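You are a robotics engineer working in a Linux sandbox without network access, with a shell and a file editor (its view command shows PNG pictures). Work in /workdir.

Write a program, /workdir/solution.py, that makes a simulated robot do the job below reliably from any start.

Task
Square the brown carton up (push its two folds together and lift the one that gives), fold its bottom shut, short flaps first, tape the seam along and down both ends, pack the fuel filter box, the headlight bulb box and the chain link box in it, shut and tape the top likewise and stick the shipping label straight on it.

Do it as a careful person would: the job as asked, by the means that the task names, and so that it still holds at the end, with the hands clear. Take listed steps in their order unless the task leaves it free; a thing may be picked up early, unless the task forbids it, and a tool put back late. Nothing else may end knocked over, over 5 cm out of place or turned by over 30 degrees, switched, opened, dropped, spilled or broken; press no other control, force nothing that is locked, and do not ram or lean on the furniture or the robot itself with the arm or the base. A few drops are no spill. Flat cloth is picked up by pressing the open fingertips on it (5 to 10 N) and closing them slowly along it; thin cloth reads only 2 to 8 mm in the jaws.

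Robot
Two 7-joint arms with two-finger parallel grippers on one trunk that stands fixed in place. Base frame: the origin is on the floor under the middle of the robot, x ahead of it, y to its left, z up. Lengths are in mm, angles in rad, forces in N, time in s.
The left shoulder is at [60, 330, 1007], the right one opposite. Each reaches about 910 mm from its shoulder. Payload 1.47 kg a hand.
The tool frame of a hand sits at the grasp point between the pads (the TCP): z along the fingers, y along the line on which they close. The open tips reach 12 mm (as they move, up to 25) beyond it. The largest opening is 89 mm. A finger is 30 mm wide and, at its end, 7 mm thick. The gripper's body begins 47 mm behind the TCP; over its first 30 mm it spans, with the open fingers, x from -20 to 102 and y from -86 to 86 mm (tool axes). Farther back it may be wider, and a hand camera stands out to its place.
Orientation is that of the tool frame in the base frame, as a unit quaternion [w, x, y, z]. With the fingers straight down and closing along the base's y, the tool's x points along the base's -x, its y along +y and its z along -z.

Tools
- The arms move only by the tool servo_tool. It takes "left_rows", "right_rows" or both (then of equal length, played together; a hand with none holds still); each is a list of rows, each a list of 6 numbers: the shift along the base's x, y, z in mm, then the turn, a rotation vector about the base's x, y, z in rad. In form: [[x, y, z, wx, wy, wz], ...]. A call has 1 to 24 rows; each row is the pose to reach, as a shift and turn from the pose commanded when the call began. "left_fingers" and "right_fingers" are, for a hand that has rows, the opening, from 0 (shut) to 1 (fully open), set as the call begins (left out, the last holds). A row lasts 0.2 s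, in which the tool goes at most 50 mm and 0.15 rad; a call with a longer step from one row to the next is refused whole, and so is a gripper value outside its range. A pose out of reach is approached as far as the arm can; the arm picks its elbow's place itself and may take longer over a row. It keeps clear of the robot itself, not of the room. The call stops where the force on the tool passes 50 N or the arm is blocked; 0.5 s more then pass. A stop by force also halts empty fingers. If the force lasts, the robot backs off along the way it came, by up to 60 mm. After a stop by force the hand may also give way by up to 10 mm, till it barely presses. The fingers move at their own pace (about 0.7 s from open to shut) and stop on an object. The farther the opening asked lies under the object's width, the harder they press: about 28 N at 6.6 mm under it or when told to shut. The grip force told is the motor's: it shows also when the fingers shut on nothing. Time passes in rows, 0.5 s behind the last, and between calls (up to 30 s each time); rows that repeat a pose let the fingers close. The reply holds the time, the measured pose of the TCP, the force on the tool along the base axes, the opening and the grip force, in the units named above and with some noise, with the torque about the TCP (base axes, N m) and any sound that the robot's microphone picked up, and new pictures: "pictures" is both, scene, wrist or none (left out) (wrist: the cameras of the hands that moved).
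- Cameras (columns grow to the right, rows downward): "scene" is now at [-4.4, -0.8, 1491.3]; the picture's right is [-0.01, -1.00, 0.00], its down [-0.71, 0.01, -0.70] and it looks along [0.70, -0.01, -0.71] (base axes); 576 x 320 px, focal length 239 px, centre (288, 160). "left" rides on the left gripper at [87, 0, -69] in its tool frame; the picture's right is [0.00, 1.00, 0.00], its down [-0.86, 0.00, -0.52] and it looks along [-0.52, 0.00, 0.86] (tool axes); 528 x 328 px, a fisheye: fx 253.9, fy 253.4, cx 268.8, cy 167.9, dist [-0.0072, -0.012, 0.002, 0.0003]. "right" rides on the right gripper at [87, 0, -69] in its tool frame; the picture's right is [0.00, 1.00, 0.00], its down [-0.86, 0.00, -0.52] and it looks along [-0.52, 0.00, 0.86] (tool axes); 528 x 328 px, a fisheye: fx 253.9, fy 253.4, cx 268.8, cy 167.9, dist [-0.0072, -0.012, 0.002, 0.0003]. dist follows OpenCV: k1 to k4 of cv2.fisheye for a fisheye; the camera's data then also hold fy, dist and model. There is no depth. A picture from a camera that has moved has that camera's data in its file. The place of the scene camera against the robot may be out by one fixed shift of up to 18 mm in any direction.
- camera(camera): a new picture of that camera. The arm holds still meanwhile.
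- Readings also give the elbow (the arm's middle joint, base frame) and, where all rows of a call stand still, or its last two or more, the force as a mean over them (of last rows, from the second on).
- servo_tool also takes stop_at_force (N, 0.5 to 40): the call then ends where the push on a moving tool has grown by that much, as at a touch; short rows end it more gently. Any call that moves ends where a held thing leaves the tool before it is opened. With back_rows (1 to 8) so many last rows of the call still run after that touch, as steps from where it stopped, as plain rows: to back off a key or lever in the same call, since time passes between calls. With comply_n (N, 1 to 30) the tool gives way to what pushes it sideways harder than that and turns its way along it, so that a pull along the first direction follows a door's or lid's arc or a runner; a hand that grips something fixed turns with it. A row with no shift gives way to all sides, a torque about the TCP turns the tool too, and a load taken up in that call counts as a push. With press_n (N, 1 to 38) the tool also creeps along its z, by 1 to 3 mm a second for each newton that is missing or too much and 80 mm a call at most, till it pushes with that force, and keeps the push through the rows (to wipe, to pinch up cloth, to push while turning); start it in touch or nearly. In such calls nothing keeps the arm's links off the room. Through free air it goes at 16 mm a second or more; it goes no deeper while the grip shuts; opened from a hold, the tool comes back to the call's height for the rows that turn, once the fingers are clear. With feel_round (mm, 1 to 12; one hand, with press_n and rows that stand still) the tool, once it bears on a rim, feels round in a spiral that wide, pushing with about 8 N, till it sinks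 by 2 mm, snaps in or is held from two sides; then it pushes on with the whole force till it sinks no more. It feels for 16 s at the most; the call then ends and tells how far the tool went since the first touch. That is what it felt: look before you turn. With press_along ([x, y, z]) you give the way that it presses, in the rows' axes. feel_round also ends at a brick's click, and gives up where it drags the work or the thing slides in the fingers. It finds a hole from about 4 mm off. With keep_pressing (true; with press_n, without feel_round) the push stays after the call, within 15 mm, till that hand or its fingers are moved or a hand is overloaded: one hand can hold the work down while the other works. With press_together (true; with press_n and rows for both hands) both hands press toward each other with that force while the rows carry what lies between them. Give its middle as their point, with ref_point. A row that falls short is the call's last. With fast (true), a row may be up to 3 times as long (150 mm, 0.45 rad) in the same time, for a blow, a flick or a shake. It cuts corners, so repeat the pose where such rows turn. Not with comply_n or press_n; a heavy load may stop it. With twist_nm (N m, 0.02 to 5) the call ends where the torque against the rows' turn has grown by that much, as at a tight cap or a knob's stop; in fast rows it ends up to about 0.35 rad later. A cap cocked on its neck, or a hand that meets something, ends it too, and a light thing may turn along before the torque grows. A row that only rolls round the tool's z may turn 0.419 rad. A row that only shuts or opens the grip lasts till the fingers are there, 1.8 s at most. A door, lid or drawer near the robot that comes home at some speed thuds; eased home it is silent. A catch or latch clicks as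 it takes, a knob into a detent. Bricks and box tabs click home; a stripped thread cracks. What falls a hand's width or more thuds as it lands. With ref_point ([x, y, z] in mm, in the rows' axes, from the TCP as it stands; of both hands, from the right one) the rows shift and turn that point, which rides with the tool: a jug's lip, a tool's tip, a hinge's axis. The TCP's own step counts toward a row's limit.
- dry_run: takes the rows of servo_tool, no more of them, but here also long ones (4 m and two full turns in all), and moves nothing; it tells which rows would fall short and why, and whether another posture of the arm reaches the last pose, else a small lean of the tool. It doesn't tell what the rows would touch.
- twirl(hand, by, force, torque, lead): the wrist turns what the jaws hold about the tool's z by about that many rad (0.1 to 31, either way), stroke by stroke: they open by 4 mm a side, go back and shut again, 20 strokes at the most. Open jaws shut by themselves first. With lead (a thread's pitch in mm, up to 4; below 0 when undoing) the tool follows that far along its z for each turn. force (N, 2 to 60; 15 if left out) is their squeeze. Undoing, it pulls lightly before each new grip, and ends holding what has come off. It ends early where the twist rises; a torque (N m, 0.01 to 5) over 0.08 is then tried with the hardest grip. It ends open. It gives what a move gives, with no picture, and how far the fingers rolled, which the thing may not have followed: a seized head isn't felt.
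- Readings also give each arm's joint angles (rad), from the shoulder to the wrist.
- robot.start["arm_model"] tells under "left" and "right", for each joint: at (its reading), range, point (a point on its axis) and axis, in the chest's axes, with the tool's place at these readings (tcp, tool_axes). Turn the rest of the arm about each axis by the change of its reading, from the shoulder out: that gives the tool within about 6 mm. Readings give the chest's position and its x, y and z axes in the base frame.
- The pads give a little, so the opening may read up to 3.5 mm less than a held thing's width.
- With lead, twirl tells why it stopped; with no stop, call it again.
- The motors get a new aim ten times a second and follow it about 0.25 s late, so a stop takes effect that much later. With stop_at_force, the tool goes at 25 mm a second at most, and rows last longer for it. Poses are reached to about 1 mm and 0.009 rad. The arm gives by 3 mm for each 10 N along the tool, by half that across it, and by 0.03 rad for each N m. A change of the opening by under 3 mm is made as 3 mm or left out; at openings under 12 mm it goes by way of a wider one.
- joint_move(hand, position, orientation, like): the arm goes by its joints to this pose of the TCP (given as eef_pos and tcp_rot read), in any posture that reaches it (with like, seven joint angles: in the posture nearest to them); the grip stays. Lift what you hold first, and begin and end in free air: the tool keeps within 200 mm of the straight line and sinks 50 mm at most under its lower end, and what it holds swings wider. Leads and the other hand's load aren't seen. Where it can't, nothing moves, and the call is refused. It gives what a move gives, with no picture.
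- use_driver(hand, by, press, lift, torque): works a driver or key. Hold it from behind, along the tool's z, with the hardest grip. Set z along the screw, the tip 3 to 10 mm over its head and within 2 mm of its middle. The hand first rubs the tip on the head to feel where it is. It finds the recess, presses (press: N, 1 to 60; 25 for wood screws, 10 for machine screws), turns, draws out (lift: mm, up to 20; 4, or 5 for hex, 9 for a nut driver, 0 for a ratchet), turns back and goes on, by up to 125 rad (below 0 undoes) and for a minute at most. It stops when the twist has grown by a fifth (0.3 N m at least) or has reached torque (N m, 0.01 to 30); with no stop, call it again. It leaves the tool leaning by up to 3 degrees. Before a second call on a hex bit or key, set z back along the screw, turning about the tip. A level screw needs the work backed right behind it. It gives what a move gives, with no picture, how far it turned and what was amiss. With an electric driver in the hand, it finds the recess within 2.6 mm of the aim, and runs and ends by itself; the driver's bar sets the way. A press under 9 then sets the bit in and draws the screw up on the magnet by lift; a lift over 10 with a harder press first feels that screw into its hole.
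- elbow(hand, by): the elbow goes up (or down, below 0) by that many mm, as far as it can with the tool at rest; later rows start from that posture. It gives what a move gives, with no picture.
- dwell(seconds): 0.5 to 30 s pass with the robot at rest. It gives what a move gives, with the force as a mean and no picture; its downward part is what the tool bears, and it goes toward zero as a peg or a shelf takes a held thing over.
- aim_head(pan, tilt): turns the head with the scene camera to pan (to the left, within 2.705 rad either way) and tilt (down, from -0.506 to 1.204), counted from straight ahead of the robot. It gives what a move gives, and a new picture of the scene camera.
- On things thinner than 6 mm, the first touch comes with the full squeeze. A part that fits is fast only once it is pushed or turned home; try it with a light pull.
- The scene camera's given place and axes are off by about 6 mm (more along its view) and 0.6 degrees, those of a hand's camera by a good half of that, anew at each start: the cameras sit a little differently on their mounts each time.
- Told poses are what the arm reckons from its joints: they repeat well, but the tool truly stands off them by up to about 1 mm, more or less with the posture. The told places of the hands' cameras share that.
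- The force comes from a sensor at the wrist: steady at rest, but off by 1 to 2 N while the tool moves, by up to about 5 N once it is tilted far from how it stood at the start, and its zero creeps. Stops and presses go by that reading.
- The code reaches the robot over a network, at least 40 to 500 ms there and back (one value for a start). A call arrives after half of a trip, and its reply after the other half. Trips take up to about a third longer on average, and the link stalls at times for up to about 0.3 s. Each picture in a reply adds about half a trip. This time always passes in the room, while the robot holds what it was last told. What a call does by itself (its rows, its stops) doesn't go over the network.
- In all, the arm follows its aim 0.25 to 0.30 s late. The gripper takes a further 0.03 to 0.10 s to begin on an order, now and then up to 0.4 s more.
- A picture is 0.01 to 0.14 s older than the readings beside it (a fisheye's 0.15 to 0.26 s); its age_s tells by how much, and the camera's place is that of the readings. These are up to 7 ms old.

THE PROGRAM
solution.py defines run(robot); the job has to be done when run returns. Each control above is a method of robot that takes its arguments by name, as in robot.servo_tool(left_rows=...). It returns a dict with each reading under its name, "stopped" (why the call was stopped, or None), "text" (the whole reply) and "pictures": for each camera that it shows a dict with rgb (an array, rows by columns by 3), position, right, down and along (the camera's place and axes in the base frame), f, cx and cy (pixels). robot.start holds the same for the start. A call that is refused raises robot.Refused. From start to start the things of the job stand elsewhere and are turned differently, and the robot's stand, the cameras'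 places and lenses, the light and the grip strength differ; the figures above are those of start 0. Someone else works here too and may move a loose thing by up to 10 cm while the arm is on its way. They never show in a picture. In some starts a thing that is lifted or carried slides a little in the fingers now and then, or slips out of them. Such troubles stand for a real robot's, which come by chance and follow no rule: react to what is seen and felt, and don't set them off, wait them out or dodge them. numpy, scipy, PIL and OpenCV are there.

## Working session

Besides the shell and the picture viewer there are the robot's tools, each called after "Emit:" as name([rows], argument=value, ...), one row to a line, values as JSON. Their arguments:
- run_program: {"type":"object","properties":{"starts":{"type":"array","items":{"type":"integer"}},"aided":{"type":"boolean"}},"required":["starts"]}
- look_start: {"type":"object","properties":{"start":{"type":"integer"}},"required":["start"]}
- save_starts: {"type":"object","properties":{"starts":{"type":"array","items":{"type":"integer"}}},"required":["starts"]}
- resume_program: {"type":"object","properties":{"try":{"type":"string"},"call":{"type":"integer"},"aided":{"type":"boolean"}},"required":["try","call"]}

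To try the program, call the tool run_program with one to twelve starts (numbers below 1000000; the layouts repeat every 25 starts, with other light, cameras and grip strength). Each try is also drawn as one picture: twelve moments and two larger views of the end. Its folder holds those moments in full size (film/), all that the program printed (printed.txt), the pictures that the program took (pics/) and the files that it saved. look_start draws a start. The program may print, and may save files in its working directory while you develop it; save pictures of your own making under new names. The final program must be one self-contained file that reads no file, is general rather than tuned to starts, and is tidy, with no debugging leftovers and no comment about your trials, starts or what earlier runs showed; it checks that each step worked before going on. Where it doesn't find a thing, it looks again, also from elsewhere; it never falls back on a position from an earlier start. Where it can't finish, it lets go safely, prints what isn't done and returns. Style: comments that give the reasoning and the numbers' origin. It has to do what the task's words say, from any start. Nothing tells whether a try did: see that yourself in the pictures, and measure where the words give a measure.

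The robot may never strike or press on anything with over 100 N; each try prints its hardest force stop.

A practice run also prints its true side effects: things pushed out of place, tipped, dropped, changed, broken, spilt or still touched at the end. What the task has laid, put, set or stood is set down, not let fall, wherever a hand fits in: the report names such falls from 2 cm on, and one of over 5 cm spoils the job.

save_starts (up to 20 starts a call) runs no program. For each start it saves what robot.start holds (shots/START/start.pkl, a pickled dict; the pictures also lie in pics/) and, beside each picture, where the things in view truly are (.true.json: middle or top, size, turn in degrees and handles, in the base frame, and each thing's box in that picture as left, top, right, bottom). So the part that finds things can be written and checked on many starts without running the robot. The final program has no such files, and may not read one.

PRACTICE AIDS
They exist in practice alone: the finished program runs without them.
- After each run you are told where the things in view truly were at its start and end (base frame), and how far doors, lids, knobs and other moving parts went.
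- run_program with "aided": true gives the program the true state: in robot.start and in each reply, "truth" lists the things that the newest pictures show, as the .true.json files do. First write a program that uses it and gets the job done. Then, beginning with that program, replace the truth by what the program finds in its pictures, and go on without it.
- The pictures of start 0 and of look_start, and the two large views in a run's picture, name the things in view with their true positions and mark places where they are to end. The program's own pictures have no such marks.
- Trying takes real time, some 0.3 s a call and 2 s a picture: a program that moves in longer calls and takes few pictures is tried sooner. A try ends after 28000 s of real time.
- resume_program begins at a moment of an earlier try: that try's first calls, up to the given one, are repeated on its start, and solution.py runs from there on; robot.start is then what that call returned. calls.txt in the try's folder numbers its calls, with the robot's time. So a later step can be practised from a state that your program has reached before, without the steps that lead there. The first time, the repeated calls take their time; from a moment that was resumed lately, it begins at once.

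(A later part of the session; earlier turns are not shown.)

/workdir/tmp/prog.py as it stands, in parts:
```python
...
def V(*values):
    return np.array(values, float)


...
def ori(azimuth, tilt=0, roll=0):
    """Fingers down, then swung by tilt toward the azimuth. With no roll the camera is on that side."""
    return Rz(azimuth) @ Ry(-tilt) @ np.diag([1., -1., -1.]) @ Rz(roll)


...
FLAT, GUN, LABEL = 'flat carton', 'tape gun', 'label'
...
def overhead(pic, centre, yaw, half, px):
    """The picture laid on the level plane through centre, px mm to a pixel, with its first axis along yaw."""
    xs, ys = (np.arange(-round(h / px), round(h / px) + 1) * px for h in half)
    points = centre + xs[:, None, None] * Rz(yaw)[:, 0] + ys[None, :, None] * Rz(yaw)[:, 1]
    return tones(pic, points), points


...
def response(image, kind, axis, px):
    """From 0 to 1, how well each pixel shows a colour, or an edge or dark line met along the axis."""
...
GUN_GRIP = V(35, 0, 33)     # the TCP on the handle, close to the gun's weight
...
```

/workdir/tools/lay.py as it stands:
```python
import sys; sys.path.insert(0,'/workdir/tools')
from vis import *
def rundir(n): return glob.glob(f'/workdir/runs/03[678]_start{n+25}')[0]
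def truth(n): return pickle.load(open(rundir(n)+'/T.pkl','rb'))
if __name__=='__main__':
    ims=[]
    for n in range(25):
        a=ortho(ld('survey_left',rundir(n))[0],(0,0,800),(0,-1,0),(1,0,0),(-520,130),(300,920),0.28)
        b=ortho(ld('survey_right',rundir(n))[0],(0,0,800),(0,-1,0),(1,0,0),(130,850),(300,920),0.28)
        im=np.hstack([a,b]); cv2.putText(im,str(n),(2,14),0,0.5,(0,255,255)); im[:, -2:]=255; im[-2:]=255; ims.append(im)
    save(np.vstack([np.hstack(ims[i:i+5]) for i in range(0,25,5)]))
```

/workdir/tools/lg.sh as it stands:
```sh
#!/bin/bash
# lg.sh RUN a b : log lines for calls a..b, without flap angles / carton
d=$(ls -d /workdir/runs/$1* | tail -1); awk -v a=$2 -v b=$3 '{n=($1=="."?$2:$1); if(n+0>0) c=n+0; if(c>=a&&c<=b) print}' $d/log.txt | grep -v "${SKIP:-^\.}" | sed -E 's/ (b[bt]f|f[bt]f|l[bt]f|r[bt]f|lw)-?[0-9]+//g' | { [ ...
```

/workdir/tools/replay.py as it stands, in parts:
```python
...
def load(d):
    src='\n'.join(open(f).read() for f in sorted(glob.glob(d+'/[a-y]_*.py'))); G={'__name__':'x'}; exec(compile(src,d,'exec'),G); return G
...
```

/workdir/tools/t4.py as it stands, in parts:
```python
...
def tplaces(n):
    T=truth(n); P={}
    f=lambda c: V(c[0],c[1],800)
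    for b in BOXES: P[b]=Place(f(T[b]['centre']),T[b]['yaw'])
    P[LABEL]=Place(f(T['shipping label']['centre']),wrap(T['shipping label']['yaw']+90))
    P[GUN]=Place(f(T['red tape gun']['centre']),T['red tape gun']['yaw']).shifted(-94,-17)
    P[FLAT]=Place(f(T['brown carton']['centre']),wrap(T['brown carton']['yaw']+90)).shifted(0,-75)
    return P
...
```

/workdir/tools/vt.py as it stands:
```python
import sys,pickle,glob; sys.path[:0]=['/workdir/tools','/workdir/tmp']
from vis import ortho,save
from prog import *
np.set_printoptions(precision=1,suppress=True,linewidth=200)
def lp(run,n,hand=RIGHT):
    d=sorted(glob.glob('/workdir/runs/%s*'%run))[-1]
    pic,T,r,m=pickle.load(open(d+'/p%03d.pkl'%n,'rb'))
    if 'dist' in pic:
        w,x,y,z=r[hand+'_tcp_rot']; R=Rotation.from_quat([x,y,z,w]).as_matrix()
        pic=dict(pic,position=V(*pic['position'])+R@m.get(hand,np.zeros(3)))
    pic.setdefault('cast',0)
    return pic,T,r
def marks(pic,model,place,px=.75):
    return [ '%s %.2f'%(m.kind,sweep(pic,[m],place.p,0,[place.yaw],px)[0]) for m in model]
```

```bash
cd /workdir/tools; grep -n 'SETBACK\|STEP' ../runs/058_start121/log.txt; W=150 ./lg.sh 058_start121 128 235 | head -110
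```

```text
1:== STEP 0 find the things call 0 0s
72:== STEP 1 square the carton up call 52 78s
140:== STEP 2 stand it bottom up call 110 200s
164:== STEP 3 fold the bottom shut call 130 246s
191:== STEP 4 tape the bottom call 154 305s
206:!! SETBACK tape the bottom the right hand has lost its load
278:!! SETBACK tape the bottom the roller lost the carton
299:!! SETBACK tape the bottom the tape gun is nowhere to be seen
320:!! SETBACK tape the bottom the tape gun is nowhere to be seen
341:!! SETBACK tape the bottom the tape gun is nowhere to be seen
362:!! SETBACK tape the bottom the tape gun is nowhere to be seen
 # match standing open z248 0.80 491.5,-220.0 0.4 moved 1.5,0.0
== STEP 3 fold the bottom shut call 130 246s
 # match standing open z248 0.80 491.5,-220.0 0.4 moved 0.0,0.0
 135 descend:1260   L[479,-69,1034|F 3.5,3.2,0.3|g0] R[493,-296,1041|F 0.0,-0.2,0.4|g88]   
 136 fold_short_flaps:1319   L[479,-131,1002|F 4.0,2.0,5.0|g0] R[493,-220,998|F 0.7,-1.2,4.2|g89]  
 137 fold_short_flaps:1319   L[480,-128,997|F 3.4,3.1,0.3|g0] R[493,-219,986|F -0.3,-0.3,6.1|g90]  
 138 fold_far_flap:1327   L[479,-88,1107|F 3.2,3.2,0.4|g0] r[F 1,-1,5]  
 139 fold_far_flap:1328   L[570,-145,1080|F 2.5,2.1,0.3|g0] r[F 0,-0,5]  
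 140 fold_far_flap:1329   L[518,-144,1051|F 4.9,3.3,4.4|g0] r[F -2,-0,5]  
 141 fold_far_flap:1330   l[F 4,4,5] R[492,-220,1091|F 0.0,0.1,0.2|g88]  
 142 fold_far_flap:1331   L[492,-145,995|F 3.1,3.4,5.0|g0]  
 144 bear:842   l[F 4,2,4] R[535,-234,1000|F -2.0,-0.1,12.2|g0]  
 145 keep_bearing:852   l[F 4,2,4] R[535,-234,1000|F -2.0,0.2,14.9|g0]   
 147 fold_near_flap:1340   L[492,-145,1008|F 2.7,0.6,5.9|g48] r[F 1,1,14]  
 148 bear:842   L[493,-145,1000|F 3.0,1.2,6.2|g48] r[F 0,1,14]  
 149 keep_bearing:852   L[493,-145,1000|F 2.0,2.2,10.4|g48] r[F 0,1,14]   
 150 keep_bearing:852   L[494,-145,1000|F 1.2,3.2,14.1|g48] r[F 1,1,14]   
 151 fold_near_flap:1343   l[F 2,3,14] R[535,-294,1052|F 0.1,0.2,0.6|g0]  
 # match with its top shut z176 0.71 493.7,-220.9 -1.2 moved 2.2,-0.9
== STEP 4 tape the bottom call 154 305s
 # match tape gun 0.88 476.6,-539.1 27.4 moved 1.4,-1.0
 161 pick_gun:1351   l[F 2,3,14] R[508,-522,892|F 0.1,0.5,0.4|g60]   
 162 reach_down:997   l[F 2,3,14] R[508,-522,832|F -0.1,0.3,0.5|g60]   
 # match tape gun 0.73 474.6,-540.1 27.1 moved -2.0,-1.0
 165 take:1008 grip  l[F 2,3,14] R[508,-522,833|F 0.9,-0.2,0.5|g22]   
 166 take:1013   l[F 1,4,6] R[508,-523,913|F 0.1,0.3,0.3|g0]  !STOP stopped in row 6 (right hand): the held thing left the tool; the commanded pose is
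!! SETBACK tape the bottom the right hand has lost its load
 167 dev:0   l[F 1,4,6]   
 # match tape gun 0.94 501.0,-585.0 44.0 moved 24.4,-45.9
 # match tape gun 0.90 500.0,-586.1 43.5 moved -1.1,-1.1
 180 pick_gun:1351   l[F 2,4,6] R[525,-562,893|F -0.1,-0.1,0.6|g60]   
 181 reach_down:997   l[F 2,3,6] R[525,-562,832|F 0.1,0.0,0.5|g60]   
 # match tape gun 0.78 503.1,-584.0 43.2 moved 3.2,2.1
 184 take:1008 grip  l[F 2,3,6] R[525,-562,833|F -0.8,0.5,0.5|g22]   
 185 take:1013   l[F 2,4,6] R[525,-562,912|F 0.1,1.0,-4.3|g22]  
 188 set_down:1018   l[F 2,3,6] R[508,-523,842|F 0.1,0.1,-3.9|g22]   
 189 set_down:1019   l[F 2,3,5] R[508,-523,836|F -0.2,0.1,-2.7|g22]  touch
 190 set_down:1023 grip  l[F 2,3,5] R[508,-523,836|F 0.0,0.1,0.3|g56]   
 191 put_back:1032   l[F 3,3,5] R[508,-522,917|F 0.1,0.5,0.2|g56]   
 # match tape gun 0.94 478.5,-540.5 28.1 moved -21.5,45.5
 # match tape gun 0.88 479.5,-540.8 28.6 moved 1.0,-0.3
 201 pick_gun:1351   l[F 2,3,5] R[510,-524,893|F 0.0,0.5,0.3|g60]   
 202 reach_down:997   l[F 2,3,5] R[510,-524,833|F 0.1,0.6,0.4|g60]   
 # match tape gun 0.73 478.6,-542.2 28.4 moved -1.0,-1.4
 205 take:1008 grip  l[F 3,3,5] R[510,-524,833|F 0.6,0.3,0.8|g22]   
 206 take:1013   l[F 3,3,5] R[509,-524,913|F 0.0,0.2,-3.9|g22]  
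 207 keep_bearing:852   L[496,-146,1008|F 2.2,4.0,7.3|g48] !short 26 q 0.7,0.3,-0.0,1.8,1.0,0.7,-1.5  
 208 keep_bearing:852   L[496,-146,1005|F 2.2,3.9,8.1|g48] !short 27 q 0.7,0.3,0.0,1.8,1.0,0.7,-1.5  
 209 keep_bearing:852   L[496,-146,1001|F 2.1,4.1,8.6|g48] !short 27 q 0.7,0.3,0.0,1.8,1.0,0.7,-1.6  
 210 keep_bearing:852   L[496,-146,1001|F 2.2,4.3,12.2|g49] !short 30 q 0.7,0.3,0.0,1.8,1.0,0.7,-1.6  
 211 keep_bearing:852   L[497,-146,1000|F 1.9,4.7,14.2|g49] !short 32 q 0.7,0.3,0.0,1.8,1.0,0.7,-1.6   
 212 tape:1400   l[F 2,4,14] R[486,-531,1065|F -0.2,0.3,-3.7|g22]  
 215 weigh_gun:1425   l[F 2,4,14] R[487,-530,1065|F 0.0,0.4,-3.9|g22]   
 217 weigh_gun:1425   l[F 2,4,14] R[486,-421,1111|F 0.1,0.5,-3.9|g22]   
 219 roll_to:1440   l[F 2,4,14] R[487,-392,1111|F 0.0,0.0,-3.8|g22]   
 220 roll_to:1440   l[F 2,4,13] R[487,-388,1112|F -0.1,-0.4,-3.8|g22]   
 221 roll_to:1440   l[F 2,4,14] R[487,-386,1111|F 0.0,-0.6,-3.7|g22]   
 222 roll_to:1440   l[F 2,4,14] R[487,-383,1111|F 0.0,-0.6,-3.7|g22]   
 223 roll_to:1440   l[F 2,4,14] R[487,-380,1110|F 0.0,-0.8,-3.7|g22]   
 224 roll_to:1440   l[F 2,4,14] R[487,-377,1110|F 0.0,-0.9,-3.6|g22]   
 225 roll_to:1440   l[F 2,4,14] R[487,-374,1110|F 0.1,-1.0,-3.9|g22]   
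 226 roll_to:1440   l[F 2,4,13] R[487,-371,1109|F 0.2,-1.2,-3.7|g22]   
 227 roll_to:1440   l[F 2,4,13] R[487,-368,1109|F 0.0,-1.2,-3.7|g22]   
 228 roll_to:1440   l[F 2,4,14] R[488,-365,1109|F 0.0,-1.3,-3.8|g22]   
 229 lift_gun_off:1467   l[F 2,4,14] R[486,-380,1222|F 0.1,0.2,-3.7|g22]   
 230 lift_gun_off:1468   l[F 2,4,13] R[490,-248,1225|F 0.3,0.2,-3.8|g22]   
 231 tape:1408   l[F 2,3,6] R[488,-501,1214|F 0.3,0.7,0.3|g0] heard rip, snap, thud !STOP stopped in row 20 (right hand): the held thing left the tool
!! SETBACK tape the bottom the roller lost the carton
 232 dev:0   l[F 2,3,6]   
```

```bash
cd /workdir/tools; cat t17.py t16.py slides.py tails.py; python3 - <<'EOF'
import pickle
r=pickle.load(open('/workdir/runs/058_start121/recs.pkl','rb'))
for n,c,d,T in r:
    if n in (206,219): print(n,{k:v for k,v in T.items() if 'gun' in k or 'tape' in k}); print(d['text'][:900])
EOF
```

```text
from vt import *
first=True
for d in sorted(glob.glob('/workdir/runs/%s*'%sys.argv[1])):
    recs=pickle.load(open(d+'/recs.pkl','rb')); o=[]; k=None
    for n,c,r,T in recs:
        names=[x.split(':')[0] for x in c]
        if 'right wall' in T: wall=T['right wall']
        if 'red tape gun' not in T: continue
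        g=T['red tape gun']
        if names[0]=='take' and 'pick_gun' in names: o.append('| %.0fN lift %d'%(r['right_gripper_force'],g['tilt'])); k=0
        if names[0]=='roll_to':
            k+=1
            if k in (1,7,22,42):
                if first: print(g); first=False
                o.append('%d'%g['tilt'])
            if k==7: o.append('(x%+d)'%(g['centre'][0]-wall['centre'][0]))
    print(d[-2:],' '.join(o))
from vt import *
for d in sorted(glob.glob('/workdir/runs/%s*'%sys.argv[1])):
    recs=pickle.load(open(d+'/recs.pkl','rb')); o=None
    for n,c,r,T in recs:
        names=[x.split(':')[0] for x in c]
        if 'run_tape' in names and names[0]=='wait' and 'hold_aside' not in names: idle=V(*r['right_force']); o=[]; z0=None
        if names[0]=='roll_to' and o is not None:
            w,x,y,z=r['right_tcp_rot']; R=Rotation.from_quat([x,y,z,w]).as_matrix(); p=V(*r['right_eef_pos'])
            mid=LID if (z0 or p[2])<1075 else RIM; z0=z0 or p[2]
            _,zz,pitch=roller_place(Place(V(0,0,800+mid),0),(p,R)); F=idle[1]-r['right_force'][1]; h=str(r.get('heard'))
            if F>2: o.append('%.0f/%.1f%s%s'%(zz,F,'S'*('snap' in h),'R'*('rip' in h)))
            if zz>20: print(d[-2:],'T' if mid==LID else 'B','p%.1f'%pitch,' '.join(o)); o=None
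"""slides.py RUNPREFIX: changes of held things relative to the hand"""
from vt import *
for d in sorted(glob.glob('/workdir/runs/%s*'%sys.argv[1])):
    recs=pickle.load(open(d+'/recs.pkl','rb')); o=[]; base={}
    for n,c,r,T in recs:
        for h,names in ((RIGHT,['red tape gun']),(LEFT,list(BOXES))):
            w,x,y,z=r[h+'_tcp_rot']; R=Rotation.from_quat([x,y,z,w]).as_matrix(); p=V(*r[h+'_eef_pos'])
            held=r[h+'_gripper_force']>12 and r[h+'_finger_gap']>15
            if not held: base.pop(h,None); continue
            for name in names:
                if name in T and norm(V(*T[name]['centre'])-p)<(90 if h==RIGHT else 45):
                    rel=R.T@(V(*T[name]['centre'])-p)
                    if h not in base: base[h]=rel; g=r[h+'_gripper_force']
                    elif norm(rel-base[h])>3.2: o.append('%d %s %s %s'%(n,c[0].split(':')[0],name[:5],rel-base[h])); base[h]=rel
    print(d[-7:],'%.0fN'%g,'; '.join(o[:6]))
from vt import *
ims=[]
for run in sys.argv[1:]:
    d=glob.glob('/workdir/runs/%s*'%run)[0]
    for n,ch,r,T in pickle.load(open(d+'/recs.pkl','rb')):
        if 'right wall' in T and 'left wall' in T: c=(V(*T['right wall']['centre'])+T['left wall']['centre'])/2; yaw=wrap(T['brown carton']['yaw']+90,180) if 'brown carton' in T else 0
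        if any(x.startswith('check_tape') for x in ch) and not any(x.startswith('measure') for x in ch) and ch[0].startswith('picture'):
            pic,_,rd,mount=pickle.load(open(d+'/p%03d.pkl'%n,'rb')); hand=min(HANDS,key=lambda h:norm(V(*rd[h+'_eef_pos'])-pic['position']))
            pic=lp(run,n,hand); pic=pic[0] if isinstance(pic,tuple) else pic
            m=Place(c,yaw); pts=V(*[[m.at(x,SIDE[hand]*108.5,z) for x in np.arange(-60,60,.6)] for z in np.arange(60,-60,-.6)])
            im=cv2.remap(pic['rgb'],project(pic,pts),None,cv2.INTER_LINEAR)
            for z in range(-40,60,20): cv2.putText(im,'-%d'%z if z>=0 else '%d'%z,(0,int((60-z)/.6)+4),0,.4,(255,255,255))
            ims.append(im)
cv2.imwrite('/workdir/tmp/m.png',np.vstack([np.hstack((ims+[0*ims[0]]*8)[i:i+8]) for i in range(0,len(ims),8)])[...,::-1])
206 {'red tape gun': {'name': 'red tape gun', 'centre': [553.0, -481.0, 905.0], 'size': [307.0, 125.0, 58.0], 'yaw': 28.0, 'tilt': 5, 'foot_top_z': [862.0, 948.0], 'handles': [[479.0, -540.0, 913.0]]}}
clock: 387.2
left_eef_pos: [495.6, -145.9, 1009.8]
left_tcp_rot: [-0.269, -0.65, 0.651, -0.285]
left_force: [2.7, 2.8, 5.2]
left_ft_torque: [-0.24, 0.37, -0.31]
left_finger_gap: 48.4
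left_gripper_force: 1.7
left_joint angles: [0.698, 0.258, -0.003, 1.824, 0.972, 0.716, -1.531]
left_elbow: [156.1, 249.0, 1277.2]
right_eef_pos: [509.4, -524.1, 912.6]
right_tcp_rot: [-0.092, 0.895, 0.231, 0.371]
right_force: [0.0, 0.2, -3.9]
right_ft_torque: [-0.29, 0.29, -0.02]
right_finger_gap: 22.0
right_gripper_force: 21.5
right_joint angles: [0.969, -0.569, -1.525, 2.445, 0.363, 0.38, -1.478]
right_elbow: [15.0, -488.0, 1255.0]
right joints allow a turn about the tool's z of: [5.061, -2.618]
chest position: [-0.1, 0.0, 1007.1]
chest axes: [[1.0, 0.0, 0.0001], [0.0, 1.0, 0.0001], [-0.0001, -0.0001, 1.0]]
head pan, tilt: [0.009, 0.909]
219 {'red tape gun': {'name': 'red tape gun', 'centre': [508.0, -400.0, 962.0], 'size': [307.0, 125.0, 58.0], 'yaw': 153.0, 'tilt': 82, 'foot_top_z': [803.0, 1122.0], 'handles': [[521.0, -389.0, 1056.0]]}}
clock: 412.0
left_eef_pos: [496.9, -146.0, 999.8]
left_tcp_rot: [-0.27, -0.649, 0.65, -0.289]
left_force: [2.1, 4.0, 13.6]
left_ft_torque: [-0.29, 0.53, -0.39]
left_finger_gap: 48.8
left_gripper_force: 1.6
left_joint angles: [0.689, 0.272, 0.007, 1.834, 1.004, 0.696, -1.569]
left_elbow: [159.0, 247.2, 1274.9]
right_eef_pos: [486.7, -391.7, 1111.2]
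right_tcp_rot: [0.38, 0.023, 0.924, 0.036]
right_force: [0.0, 0.0, -3.8]
right_ft_torque: [-0.15, 0.14, -0.03]
right_finger_gap: 22.0
right_gripper_force: 21.4
right_joint angles: [0.883, -1.079, -0.799, 2.482, -1.019, 0.852, -2.536]
right_elbow: [-63.8, -539.8, 1178.0]
right joints allow a turn about the tool's z of: [6.283, -0.698]
chest position: [-0.2, 0.2, 1007.1]
chest axes: [[1.0, 0.0, 0.0002], [0.0, 1.0, -0.0001], [-0.0002, 0.0001, 1.0]]
head pan, tilt: [0.009, 0.909]
```

```bash
cd /workdir/tools; sed -i "s/wrap(T\['brown carton'\]\['yaw'\]+90,180)/(T['brown carton']['yaw']+180)%180-90/" tails.py; cat > gunrel.py <<'EOF'
"""gunrel.py RUN..: the gun's true handle point and bbox centre in the axes that the program believes it has"""
from vt import *
for run in sys.argv[1:]:
  for d in sorted(glob.glob('/workdir/runs/%s*'%run)):
    last=None; print(d[-8:])
    for n,c,r,T in pickle.load(open(d+'/recs.pkl','rb')):
        g=T.get('red tape gun')
        if not(r['right_gripper_force']>12 and r['right_finger_gap']>15): last=None; continue
        if not g: continue
        w,x,y,z=r['right_tcp_rot']; R=Rotation.from_quat([x,y,z,w]).as_matrix()@ori(0,45).T; p=V(*r['right_eef_pos'])
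        h=R.T@(V(*g['handles'][0])-p)+GUN_GRIP; ce=R.T@(V(*g['centre'])-p)+GUN_GRIP
        if last is None or norm(h-last[0])>4 or norm(ce-last[1])>5:
            print('  ',n,c[0].split(':')[0],'%.0fN'%r['right_gripper_force'],'handle',h.round(),'centre',ce.round(),'tilt',g['tilt'],'gap',r['right_finger_gap'],'tq',r['right_ft_torque']); last=h,ce
EOF
python3 gunrel.py 058_start121 058_start113 058_start117 058_start119 058_start104
```

```text
start121
   165 grip 22N handle [-0.  1. 29.] centre [92. 17. 29.] tilt 0 gap 22.0 tq [-0.11, 0.24, -0.06]
   184 grip 22N handle [14. -0.  7.] centre [80. 17. 73.] tilt 0 gap 22.0 tq [-0.04, -0.28, 0.08]
   205 grip 22N handle [-0.  0. 29.] centre [93. 17. 29.] tilt 0 gap 22.0 tq [-0.01, 0.11, -0.12]
   206 take 22N handle [ 1.  1. 33.] centre [94. 17. 26.] tilt 5 gap 22.0 tq [-0.29, 0.29, -0.02]
   217 weigh_gun 22N handle [90.  1. -2.] centre [183.  20.  10.] tilt 82 gap 22.0 tq [-0.02, 0.12, -0.04]
   224 roll_to 22N handle [90.  2. -2.] centre [182.  25.  10.] tilt 83 gap 22.4 tq [-0.4, 0.14, -0.04]
   227 roll_to 22N handle [91.  5. -2.] centre [181.  30.  10.] tilt 83 gap 22.4 tq [-0.44, 0.15, -0.02]
   229 lift_gun_off 22N handle [92.  3. -3.] centre [183.  26.   8.] tilt 84 gap 22.4 tq [-0.1, 0.14, -0.05]
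   230 lift_gun_off 22N handle [92. -4. -3.] centre [187.   5.   5.] tilt 86 gap 22.4 tq [0.34, 0.13, -0.02]
start113
   140 grip 23N handle [ 1. -0. 29.] centre [94. 18. 29.] tilt 0 gap 22.1 tq [-0.02, 0.11, -0.02]
   141 take 23N handle [ 2.  1. 34.] centre [95. 17. 25.] tilt 7 gap 22.1 tq [-0.08, 0.23, 0.02]
   181 set_down 23N handle [ 1.  0. 29.] centre [95. 17. 27.] tilt 0 gap 22.1 tq [-0.06, -0.06, -0.01]
   200 grip 23N handle [ 1. -0. 29.] centre [94. 18. 29.] tilt 0 gap 22.1 tq [0.01, -0.01, 0.06]
   201 take 23N handle [ 2. -0. 34.] centre [96. 17. 25.] tilt 6 gap 22.1 tq [-0.11, 0.26, 0.0]
   468 grip 23N handle [-2. -0. 28.] centre [91. 18. 28.] tilt 0 gap 22.1 tq [0.01, -0.12, 0.04]
   544 tape 23N handle [-1. -0. 33.] centre [92. 18. 25.] tilt 5 gap 22.1 tq [-0.12, 0.23, 0.02]
   548 set_down 23N handle [-1.  0. 28.] centre [93. 17. 27.] tilt 0 gap 22.1 tq [-0.04, -0.1, 0.04]
start117
   140 grip 28N handle [ 2. -0. 28.] centre [95. 17. 29.] tilt 0 gap 22.0 tq [-0.1, -0.32, 0.03]
   160 grip 28N handle [14.  0.  7.] centre [81. 17. 73.] tilt 0 gap 22.0 tq [-0.1, -0.38, 0.12]
   181 grip 28N handle [ 2. -0. 29.] centre [96. 17. 29.] tilt 0 gap 22.0 tq [0.03, 0.11, -0.11]
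   469 grip 28N handle [ 0. -0. 29.] centre [94. 17. 29.] tilt 0 gap 22.0 tq [-0.09, -0.1, -0.13]
   470 take 28N handle [ 1. -1. 31.] centre [94. 17. 16.] tilt 9 gap 22.0 tq [-0.22, 0.35, -0.1]
   511 set_down 28N handle [ 1. -0. 26.] centre [94. 16. 21.] tilt 2 gap 22.0 tq [-0.18, -0.61, -0.15]
   531 grip 28N handle [ 2.  0. 28.] centre [95. 16. 28.] tilt 0 gap 22.0 tq [-0.14, -0.28, -0.04]
   605 lift_gun_off 27N handle [ 7.  1. 29.] centre [101.  17.  28.] tilt 91 gap 22.0 tq [0.28, 0.07, 0.0]
start119
   169 grip 23N handle [ 2.  0. 29.] centre [96. 18. 29.] tilt 0 gap 22.0 tq [0.03, 0.24, -0.07]
   170 take 23N handle [ 3.  1. 35.] centre [96. 17. 23.] tilt 7 gap 22.0 tq [-0.16, 0.43, -0.07]
   210 set_down 23N handle [ 2.  0. 30.] centre [95. 17. 28.] tilt 0 gap 22.0 tq [-0.14, 0.22, -0.11]
   230 grip 23N handle [ 1.  0. 29.] centre [95. 18. 30.] tilt 0 gap 22.0 tq [0.03, 0.1, 0.01]
   231 take 23N handle [ 2.  0. 34.] centre [96. 18. 24.] tilt 7 gap 22.0 tq [-0.14, 0.44, -0.03]
   275 set_down 22N handle [ 2. -0. 30.] centre [96. 18. 28.] tilt 0 gap 22.0 tq [-0.03, 0.19, -0.02]
   294 grip 23N handle [ 1. -0. 28.] centre [94. 18. 29.] tilt 0 gap 22.0 tq [-0.04, -0.12, -0.07]
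   402 grip 23N handle [15.  0.  7.] centre [81. 18. 73.] tilt 0 gap 22.0 tq [0.05, 0.24, -0.04]
   576 grip 23N handle [ 1. -0. 28.] centre [94. 18. 28.] tilt 0 gap 22.0 tq [0.01, 0.11, -0.11]
   646 tape 23N handle [ 3.  0. 35.] centre [97. 18. 22.] tilt 8 gap 22.0 tq [-0.21, 0.42, -0.13]
   649 set_down 23N handle [ 2.  0. 29.] centre [96. 17. 26.] tilt 3 gap 22.0 tq [-0.2, -0.3, -0.1]
start104
   141 grip 28N handle [ 0. -1. 29.] centre [94. 17. 29.] tilt 0 gap 22.0 tq [0.05, 0.36, -0.02]
   424 grip 28N handle [ 1. -1. 29.] centre [94. 17. 29.] tilt 0 gap 22.0 tq [0.18, 0.36, -0.07]
```

```bash
cd /workdir/tools; grep -H 'left the tool' ../runs/05[2-8]*/log.txt | grep -v 'square\|fold\|make_way' | sed -E 's/.*runs\/(0[0-9]+_start[0-9]+)\/log.txt:/\1/; s/ (b[bt]f|f[bt]f|l[bt]f|r[bt]f|lw)-?[0-9]+//g; s/ C [-0-9,]+ y-?[0-9]+ t[0-9]+//; s/: the held.*//' | cut -c1-170; cat vt.py pp.py; ls ../runs/058_start121/pics | tail -30 | head -8
```

```text
052_start57 214 put_back:1112   R[602,-704,1106|F 0.2,0.2,0.0|g0] heard thud !STOP stopped in row 19 (right hand)
052_start57!! SETBACK tape the bottom stopped in row 19 (right hand)
055_start74 181 hold_aside:1182   L[452,-122,1021|F 1.2,0.0,0.4|g46]  !STOP stopped in row 3 (left hand)
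056_start50 181 hold_aside:1182   L[539,-93,1022|F 0.2,-0.1,0.6|g48]  !STOP stopped in row 3 (left hand)
056_start53 197 hold_aside:1182   L[540,-94,1022|F -0.6,0.6,0.1|g48]  !STOP stopped in row 3 (left hand)
056_start54 184 hold_aside:1182   L[504,-94,1021|F -0.3,0.4,-0.7|g48]  !STOP stopped in row 3 (left hand)
056_start54 536 hold_aside:1182   L[514,-92,946|F -0.2,0.3,-0.9|g48]   !STOP stopped in row 3 (left hand)
056_start55 473 hold_aside:1182   L[530,-123,947|F 0.1,-0.5,-0.1|g48]   !STOP stopped in row 3 (left hand)
056_start56 185 hold_aside:1182   L[490,-104,1020|F 0.1,-0.1,-0.2|g48]  !STOP stopped in row 3 (left hand)
056_start56 435 tape:1207   l[F -1,1,6] R[492,-527,987|F 1.0,-0.5,-0.6|g0]  !STOP stopped in row 8 (right hand)
056_start57 128 park:950 trav  L[612,4,1032|F 1.8,0.4,-0.3|g0] heard thud !STOP stopped in row 7 (left hand)
056_start57 247 hold_aside:1182   L[542,-94,1021|F 1.3,3.4,0.4|g48]  !STOP stopped in row 3 (left hand)
056_start60 394 take:918   L[522,260,915|F -0.1,0.3,0.0|g0] ch 530,260,814 y-6 t0  !STOP stopped in row 6 (left hand)
056_start69 173 tape:1207   l[F 0,1,6] R[484,-624,977|F 0.2,0.5,0.5|g0] heard thud !STOP stopped in row 7 (right hand)
056_start72 184 hold_aside:1182   L[462,-143,1019|F -0.5,-0.2,0.4|g48]  !STOP stopped in row 3 (left hand)
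057_start58 181 hold_aside:1209   L[502,-145,1020|F 0.2,0.3,0.3|g48]  !STOP stopped in row 3 (left hand)
057_start59 194 hold_aside:1209   L[482,-94,1021|F 0.3,0.0,0.3|g48]  !STOP stopped in row 3 (left hand)
057_start59 383 pack:1326 trav  L[454,154,1050|F 0.0,-0.1,0.8|g0] ch 449,180,814 y-122 t0 heard thud !STOP stopped in row 8 (left hand)
057_start59 403 take:944   L[455,191,914|F 0.1,-0.1,0.7|g10] ch 480,196,814 y-114 t0  !STOP stopped in row 6 (left hand)
057_start59 405 let_go:1395 trav  L[455,191,926|F 0.1,-0.3,0.6|g0]   !STOP stopped in row 1 (left hand)
057_start59 516 tape:1243   l[F -2,1,6] R[502,-662,913|F -1.3,-0.1,0.3|g0]  !STOP stopped in row 19 (right hand)
057_start65 194 hold_aside:1209   L[500,-94,1022|F 0.1,0.4,-0.1|g48]  !STOP stopped in row 3 (left hand)
057_start65 380 pack:1326 trav  L[489,270,1050|F -0.1,0.4,-0.1|g0] ch 474,277,814 y-148 t0 heard thud !STOP stopped in row 6 (left hand)
057_start65 397 take:944   L[486,285,896|F -0.1,0.5,-0.2|g0] ch 475,278,814 y-147 t0  !STOP stopped in row 5 (left hand)
057_start73 68 park:976 trav  L[505,419,880|F 0.1,-0.1,0.2|g9]  fu 504,421,822 y0 t0  !STOP stopped in row 18 (left hand)
057_start73 360 take:944   L[519,420,925|F 0.0,0.1,0.5|g0]  fu 514,422,822 y2 t0  !STOP stopped in row 6 (left hand)
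057_start73 380 take:944   L[529,421,931|F 0.3,-0.1,0.6|g19]  fu 514,422,822 y2 t0  !STOP stopped in row 6 (left hand)
057_start73!! SETBACK pack the fuel filter box stopped in row 6 (left hand)
057_start75 178 hold_aside:1209   L[542,-93,1020|F -0.1,0.0,0.6|g48]  !STOP stopped in row 3 (left hand)
057_start76 304 pack:1326 trav  L[493,30,1051|F 0.1,0.7,-0.1|g0] fu 483,34,822 y-139 t0 heard thud !STOP stopped in row 7 (left hand)
057_start76 432 tape:1233   l[F -2,2,6] R[569,-571,946|F 0.1,0.3,-0.2|g0] heard thud !STOP stopped in row 4 (right hand)
057_start78 195 hold_aside:1209   L[542,-96,1022|F -0.4,0.0,-0.4|g47]  !STOP stopped in row 3 (left hand)
058_start104 173 hold_aside:1375   L[500,-94,1022|F -0.4,0.6,-0.2|g48]  !STOP stopped in row 3 (left hand)
058_start106 181 hold_aside:1375   L[494,-104,1022|F 0.0,0.2,0.4|g48]  !STOP stopped in row 3 (left hand)
058_start106 451 hold_aside:1375   L[500,-104,946|F 0.1,0.3,0.1|g48]   !STOP stopped in row 3 (left hand)
058_start107 234 hold_aside:1375   L[540,-124,1021|F 0.5,-0.5,0.0|g46]  !STOP stopped in row 3 (left hand)
058_start107 505 hold_aside:1375   L[546,-124,946|F 0.7,-0.2,-0.2|g48]   !STOP stopped in row 3 (left hand)
058_start117 142 tape:1400   l[F -0,1,6] R[533,-645,957|F -0.6,-0.3,0.1|g0]  !STOP stopped in row 5 (right hand)
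058_start117 400 take:1013   L[482,-2,914|F -0.4,0.2,-0.6|g23] ch 469,0,814 y167 t0  !STOP stopped in row 6 (left hand)
058_start117!! SETBACK pack the chain link box stopped in row 6 (left hand)
058_start119 211 set_down:1023 grip  l[F -1,1,6] R[516,-676,834|F 0.0,0.6,0.4|g57]  !STOP stopped in row 1 (left hand)
058_start119 372 tape:1410   l[F 2,0,5] R[508,-661,929|F 0.1,0.6,0.5|g0]  heard thud !STOP stopped in row 21 (right hand)
058_start121 166 take:1013   l[F 1,4,6] R[508,-523,913|F 0.1,0.3,0.3|g0]  !STOP stopped in row 6 (right hand)
058_start121 231 tape:1408   l[F 2,3,6] R[488,-501,1214|F 0.3,0.7,0.3|g0] heard rip, snap, thud !STOP stopped in row 20 (right hand)
058_start124 177 hold_aside:1375   L[452,-123,1020|F -1.4,-3.8,2.8|g48]  !STOP stopped in row 3 (left hand)
058_start132 223 hold_aside:1375   L[540,-124,1020|F -3.2,-0.2,1.1|g48]  !STOP stopped in row 3 (left hand)
import sys,pickle,glob; sys.path[:0]=['/workdir/tools','/workdir/tmp']
from vis import ortho,save
from prog import *
np.set_printoptions(precision=1,suppress=True,linewidth=200)
def lp(run,n,hand=RIGHT):
    d=sorted(glob.glob('/workdir/runs/%s*'%run))[-1]
    pic,T,r,m=pickle.load(open(d+'/p%03d.pkl'%n,'rb'))
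    if 'dist' in pic:
        w,x,y,z=r[hand+'_tcp_rot']; R=Rotation.from_quat([x,y,z,w]).as_matrix()
        pic=dict(pic,position=V(*pic['position'])+R@m.get(hand,np.zeros(3)))
    pic.setdefault('cast',0)
    return pic,T,r
def marks(pic,model,place,px=.75):
    return [ '%s %.2f'%(m.kind,sweep(pic,[m],place.p,0,[place.yaw],px)[0]) for m in model]
"""pp.py cols scale RUN:n ..."""
from vt import *
from PIL import Image
cols,sc=int(sys.argv[1]),float(sys.argv[2]); ims=[]
for a in sys.argv[3:]:
    run,ns=a.split(':')
    for n in ns.split(','):
        d=sorted(glob.glob('/workdir/runs/%s*'%run))[-1]; k=min(int(f[-7:-4]) for f in glob.glob(d+'/p[0-9][0-9][0-9].pkl') if int(f[-7:-4])>=int(n))
        ims.append(cv2.resize(lp(run,k)[0]['rgb'],(int(528*sc),int(328*sc)),interpolation=cv2.INTER_AREA))
while len(ims)%cols: ims.append(ims[0]*0)
Image.fromarray(np.vstack([np.hstack(ims[i:i+cols]) for i in range(0,len(ims),cols)])).save('/workdir/tmp/m.png')
296_right.json
296_right.png
299_right.json
299_right.png
302_right.json
302_right.png
306_right.json
306_right.png
```

View /workdir/runs/058_start121/film.png

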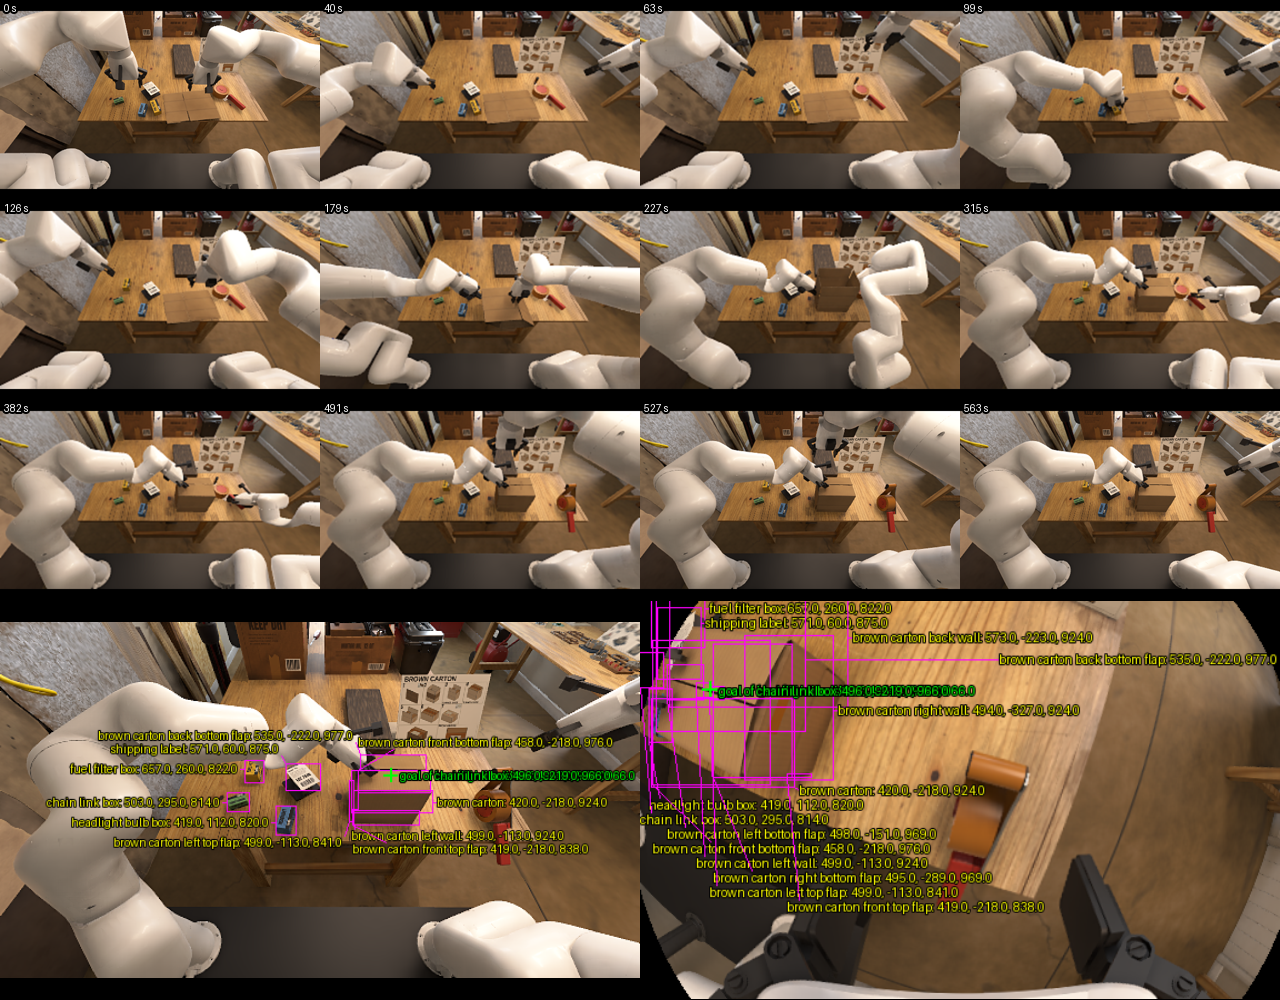

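```bash
cd /workdir/tools; python3 - <<'EOF'
from vt import *
for d in sorted(glob.glob('/workdir/runs/05[56]*')):
    o=[]
    for n,c,r,T in pickle.load(open(d+'/recs.pkl','rb')):
        g=T.get('red tape gun')
        if c[0].startswith('picture') and g and r['right_gripper_force']>12 and r['right_finger_gap']>15 and glob.glob(d+'/p%03d.pkl'%n):
            w,x,y,z=r['right_tcp_rot']; R=Rotation.from_quat([x,y,z,w]).as_matrix()@ori(0,45).T; p=V(*r['right_eef_pos'])
            o.append('%d %s %.0fN t%d %s'%(n,c[1].split(':')[0],r['right_gripper_force'],g['tilt'],(R.T@(V(*g['centre'])-p)+GUN_GRIP).round()))
    print(d[-11:],'; '.join(o[:3]))
EOF
python3 pp.py 2 1 058_start121:204 058_start104:139
```

```text
055_start74 149 tape 28N t0 [96. 17. 29.]; 158 run_tape 28N t90 [95. 18. 29.]; 224 tape 28N t90 [95. 17. 28.]
056_start50 149 tape 28N t0 [95. 16. 29.]; 158 run_tape 28N t90 [96. 19. 27.]; 224 tape 28N t90 [96. 18. 27.]
056_start53 166 tape 28N t0 [95. 16. 29.]; 175 run_tape 28N t90 [96. 18. 28.]; 239 tape 28N t90 [97. 18. 28.]
056_start54 152 tape 28N t0 [94. 17. 29.]; 161 run_tape 28N t90 [93. 17. 28.]; 226 tape 28N t90 [95. 17. 29.]
056_start55 147 tape 28N t0 [93. 17. 29.]; 156 run_tape 27N t90 [94. 17. 29.]; 220 tape 28N t91 [95. 17. 29.]
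056_start56 153 tape 28N t0 [97. 18. 30.]; 162 run_tape 28N t91 [96. 17. 28.]; 228 tape 28N t90 [97. 17. 29.]
056_start57 214 tape 28N t0 [95. 17. 29.]; 223 run_tape 28N t90 [95. 17. 29.]; 289 tape 28N t90 [95. 17. 29.]
056_start60 173 tape 28N t0 [95. 17. 29.]; 182 run_tape 28N t91 [95. 18. 29.]; 243 tape 28N t90 [95. 16. 29.]
056_start62 164 tape 28N t1 [93. 17. 29.]; 173 run_tape 27N t90 [92. 18. 29.]; 237 tape 28N t91 [93. 16. 30.]
056_start68 152 tape 28N t0 [95. 17. 29.]; 161 run_tape 28N t90 [95. 17. 29.]; 225 tape 28N t90 [95. 17. 29.]
056_start69 172 tape 28N t0 [95. 17. 29.]; 219 tape 28N t0 [94. 17. 29.]; 228 run_tape 28N t90 [95. 17. 29.]
056_start71 168 tape 28N t0 [93. 18. 29.]; 177 run_tape 28N t90 [96. 17. 31.]; 234 tape 28N t90 [95. 17. 30.]
056_start72 152 tape 28N t0 [93. 17. 30.]; 161 run_tape 28N t90 [93. 17. 30.]; 226 tape 28N t90 [93. 17. 29.]
```

View /workdir/tmp/m.png

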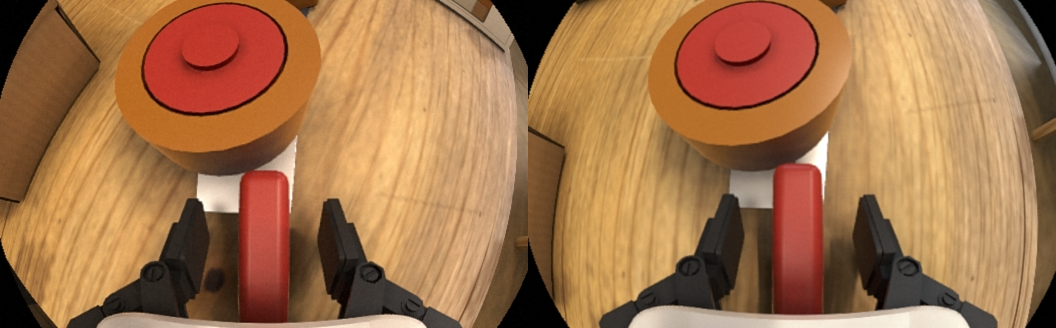

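```bash
cd /workdir/tools
cat t4.py | head -20; python3 - <<'EOF'
from vt import *
from t4 import tplaces
E=pickle.load(open('/workdir/tmp/edges.pkl','rb'))
for d in sorted(glob.glob('/workdir/runs/05[78]*')):
    run=d.split('/')[-1]; n=int(run.split('start')[1])%25
    recs=pickle.load(open(d+'/recs.pkl','rb'))
    ks=[k for k,c,r,T in recs if c[0].startswith('picture') and c[1].startswith('look') and c[2].startswith('locate') and k<53]
    pic=lp(run,ks[-2])[0]; g=tplaces(n)[GUN]
    im,pts=overhead(pic,V(E[n][0]+100,g[0][1],800),0,(60,300),3); w=response(im,'wood',0,3).mean(0)
    e=pts[0,np.argmax(np.cumsum(.5-w[:100])),1]
    try: b=pickle.load(open(d+'/state4.pkl','rb'))['job']['carton'][1][:2].round()
    except Exception: b=None
    print(n,'near,left',np.round(E[n]),'right',round(e),'gun',g[0][:2].round(),round(g[1]),'bench',b)
EOF
```

```text
import sys,time; sys.path[:0]=['/workdir/tools','/workdir/tmp']
from lay import ld,rundir,truth
from prog import *
np.set_printoptions(precision=0,suppress=True)
def tplaces(n):
    T=truth(n); P={}
    f=lambda c: V(c[0],c[1],800)
    for b in BOXES: P[b]=Place(f(T[b]['centre']),T[b]['yaw'])
    P[LABEL]=Place(f(T['shipping label']['centre']),wrap(T['shipping label']['yaw']+90))
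    P[GUN]=Place(f(T['red tape gun']['centre']),T['red tape gun']['yaw']).shifted(-94,-17)
    P[FLAT]=Place(f(T['brown carton']['centre']),wrap(T['brown carton']['yaw']+90)).shifted(0,-75)
    return P
if __name__=='__main__':
  E={}
  for n in range(25):
    P=tplaces(n); o=[]; t=time.time()
    for h,names in ((LEFT,[*BOXES,LABEL]),(RIGHT,[FLAT,GUN])):
        pic=ld('survey_'+h,rundir(n))[0]; pic['position']=V(*pic['position'])
        if h==LEFT: E[n]=table_edges(pic,STATIONS[h][0]); o.append(str(V(*E[n])))
        for name in names:
8 near,left [349. 437.] right -937 gun [ 483. -637.] 16 bench [ 504. -231.]
9 near,left [355. 440.] right -964 gun [ 466. -664.] 1 bench [ 484. -181.]
11 near,left [451. 443.] right -956 gun [ 569. -659.] 10 bench [ 544. -202.]
15 near,left [403. 494.] right -883 gun [ 516. -583.] -6 bench [ 503. -183.]
16 near,left [400. 443.] right -959 gun [ 519. -659.] 10 bench [ 502. -213.]
23 near,left [400. 530.] right -870 gun [ 528. -570.] 18 bench [ 504. -181.]
0 near,left [451. 530.] right -916 gun [ 587. -616.] 23 bench [ 544. -183.]
1 near,left [403. 530.] right -598 gun [ 549. -595.] 11 bench [ 495. -194.]
3 near,left [451. 494.] right -881 gun [ 579. -581.] 15 bench [ 544. -184.]
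7 near,left [448. 389.] right -1009 gun [ 569. -709.] 10 bench None
10 near,left [403. 389.] right -988 gun [ 533. -688.] -2 bench [ 503. -249.]
12 near,left [403. 446.] right -964 gun [ 518. -664.] 21 bench [ 504. -212.]
4 near,left [403. 530.] right -804 gun [ 494. -504.] 4 bench [ 502. -184.]
6 near,left [355. 530.] right -856 gun [ 455. -556.] 13 bench [ 498. -192.]
7 near,left [448. 389.] right -997 gun [ 569. -709.] 10 bench [ 545. -212.]
13 near,left [349. 485.] right -909 gun [ 469. -609.] 10 bench [ 503. -184.]
14 near,left [451. 494.] right -900 gun [ 569. -609.] 10 bench None
17 near,left [403. 440.] right -706 gun [ 515. -703.] 11 bench [ 502. -211.]
19 near,left [352. 440.] right -757 gun [ 483. -679.] 5 bench [ 444. -228.]
20 near,left [403. 485.] right -894 gun [ 519. -609.] 10 bench [ 504. -182.]
21 near,left [352. 530.] right -839 gun [ 475. -539.] 27 bench [ 494. -221.]
22 near,left [358. 434.] right -958 gun [ 443. -658.] 6 bench [ 442. -212.]
24 near,left [355. 497.] right -746 gun [ 472. -575.] 2 bench [ 455. -210.]
7 near,left [448. 389.] right -1009 gun [ 569. -709.] 10 bench [ 544. -211.]
```

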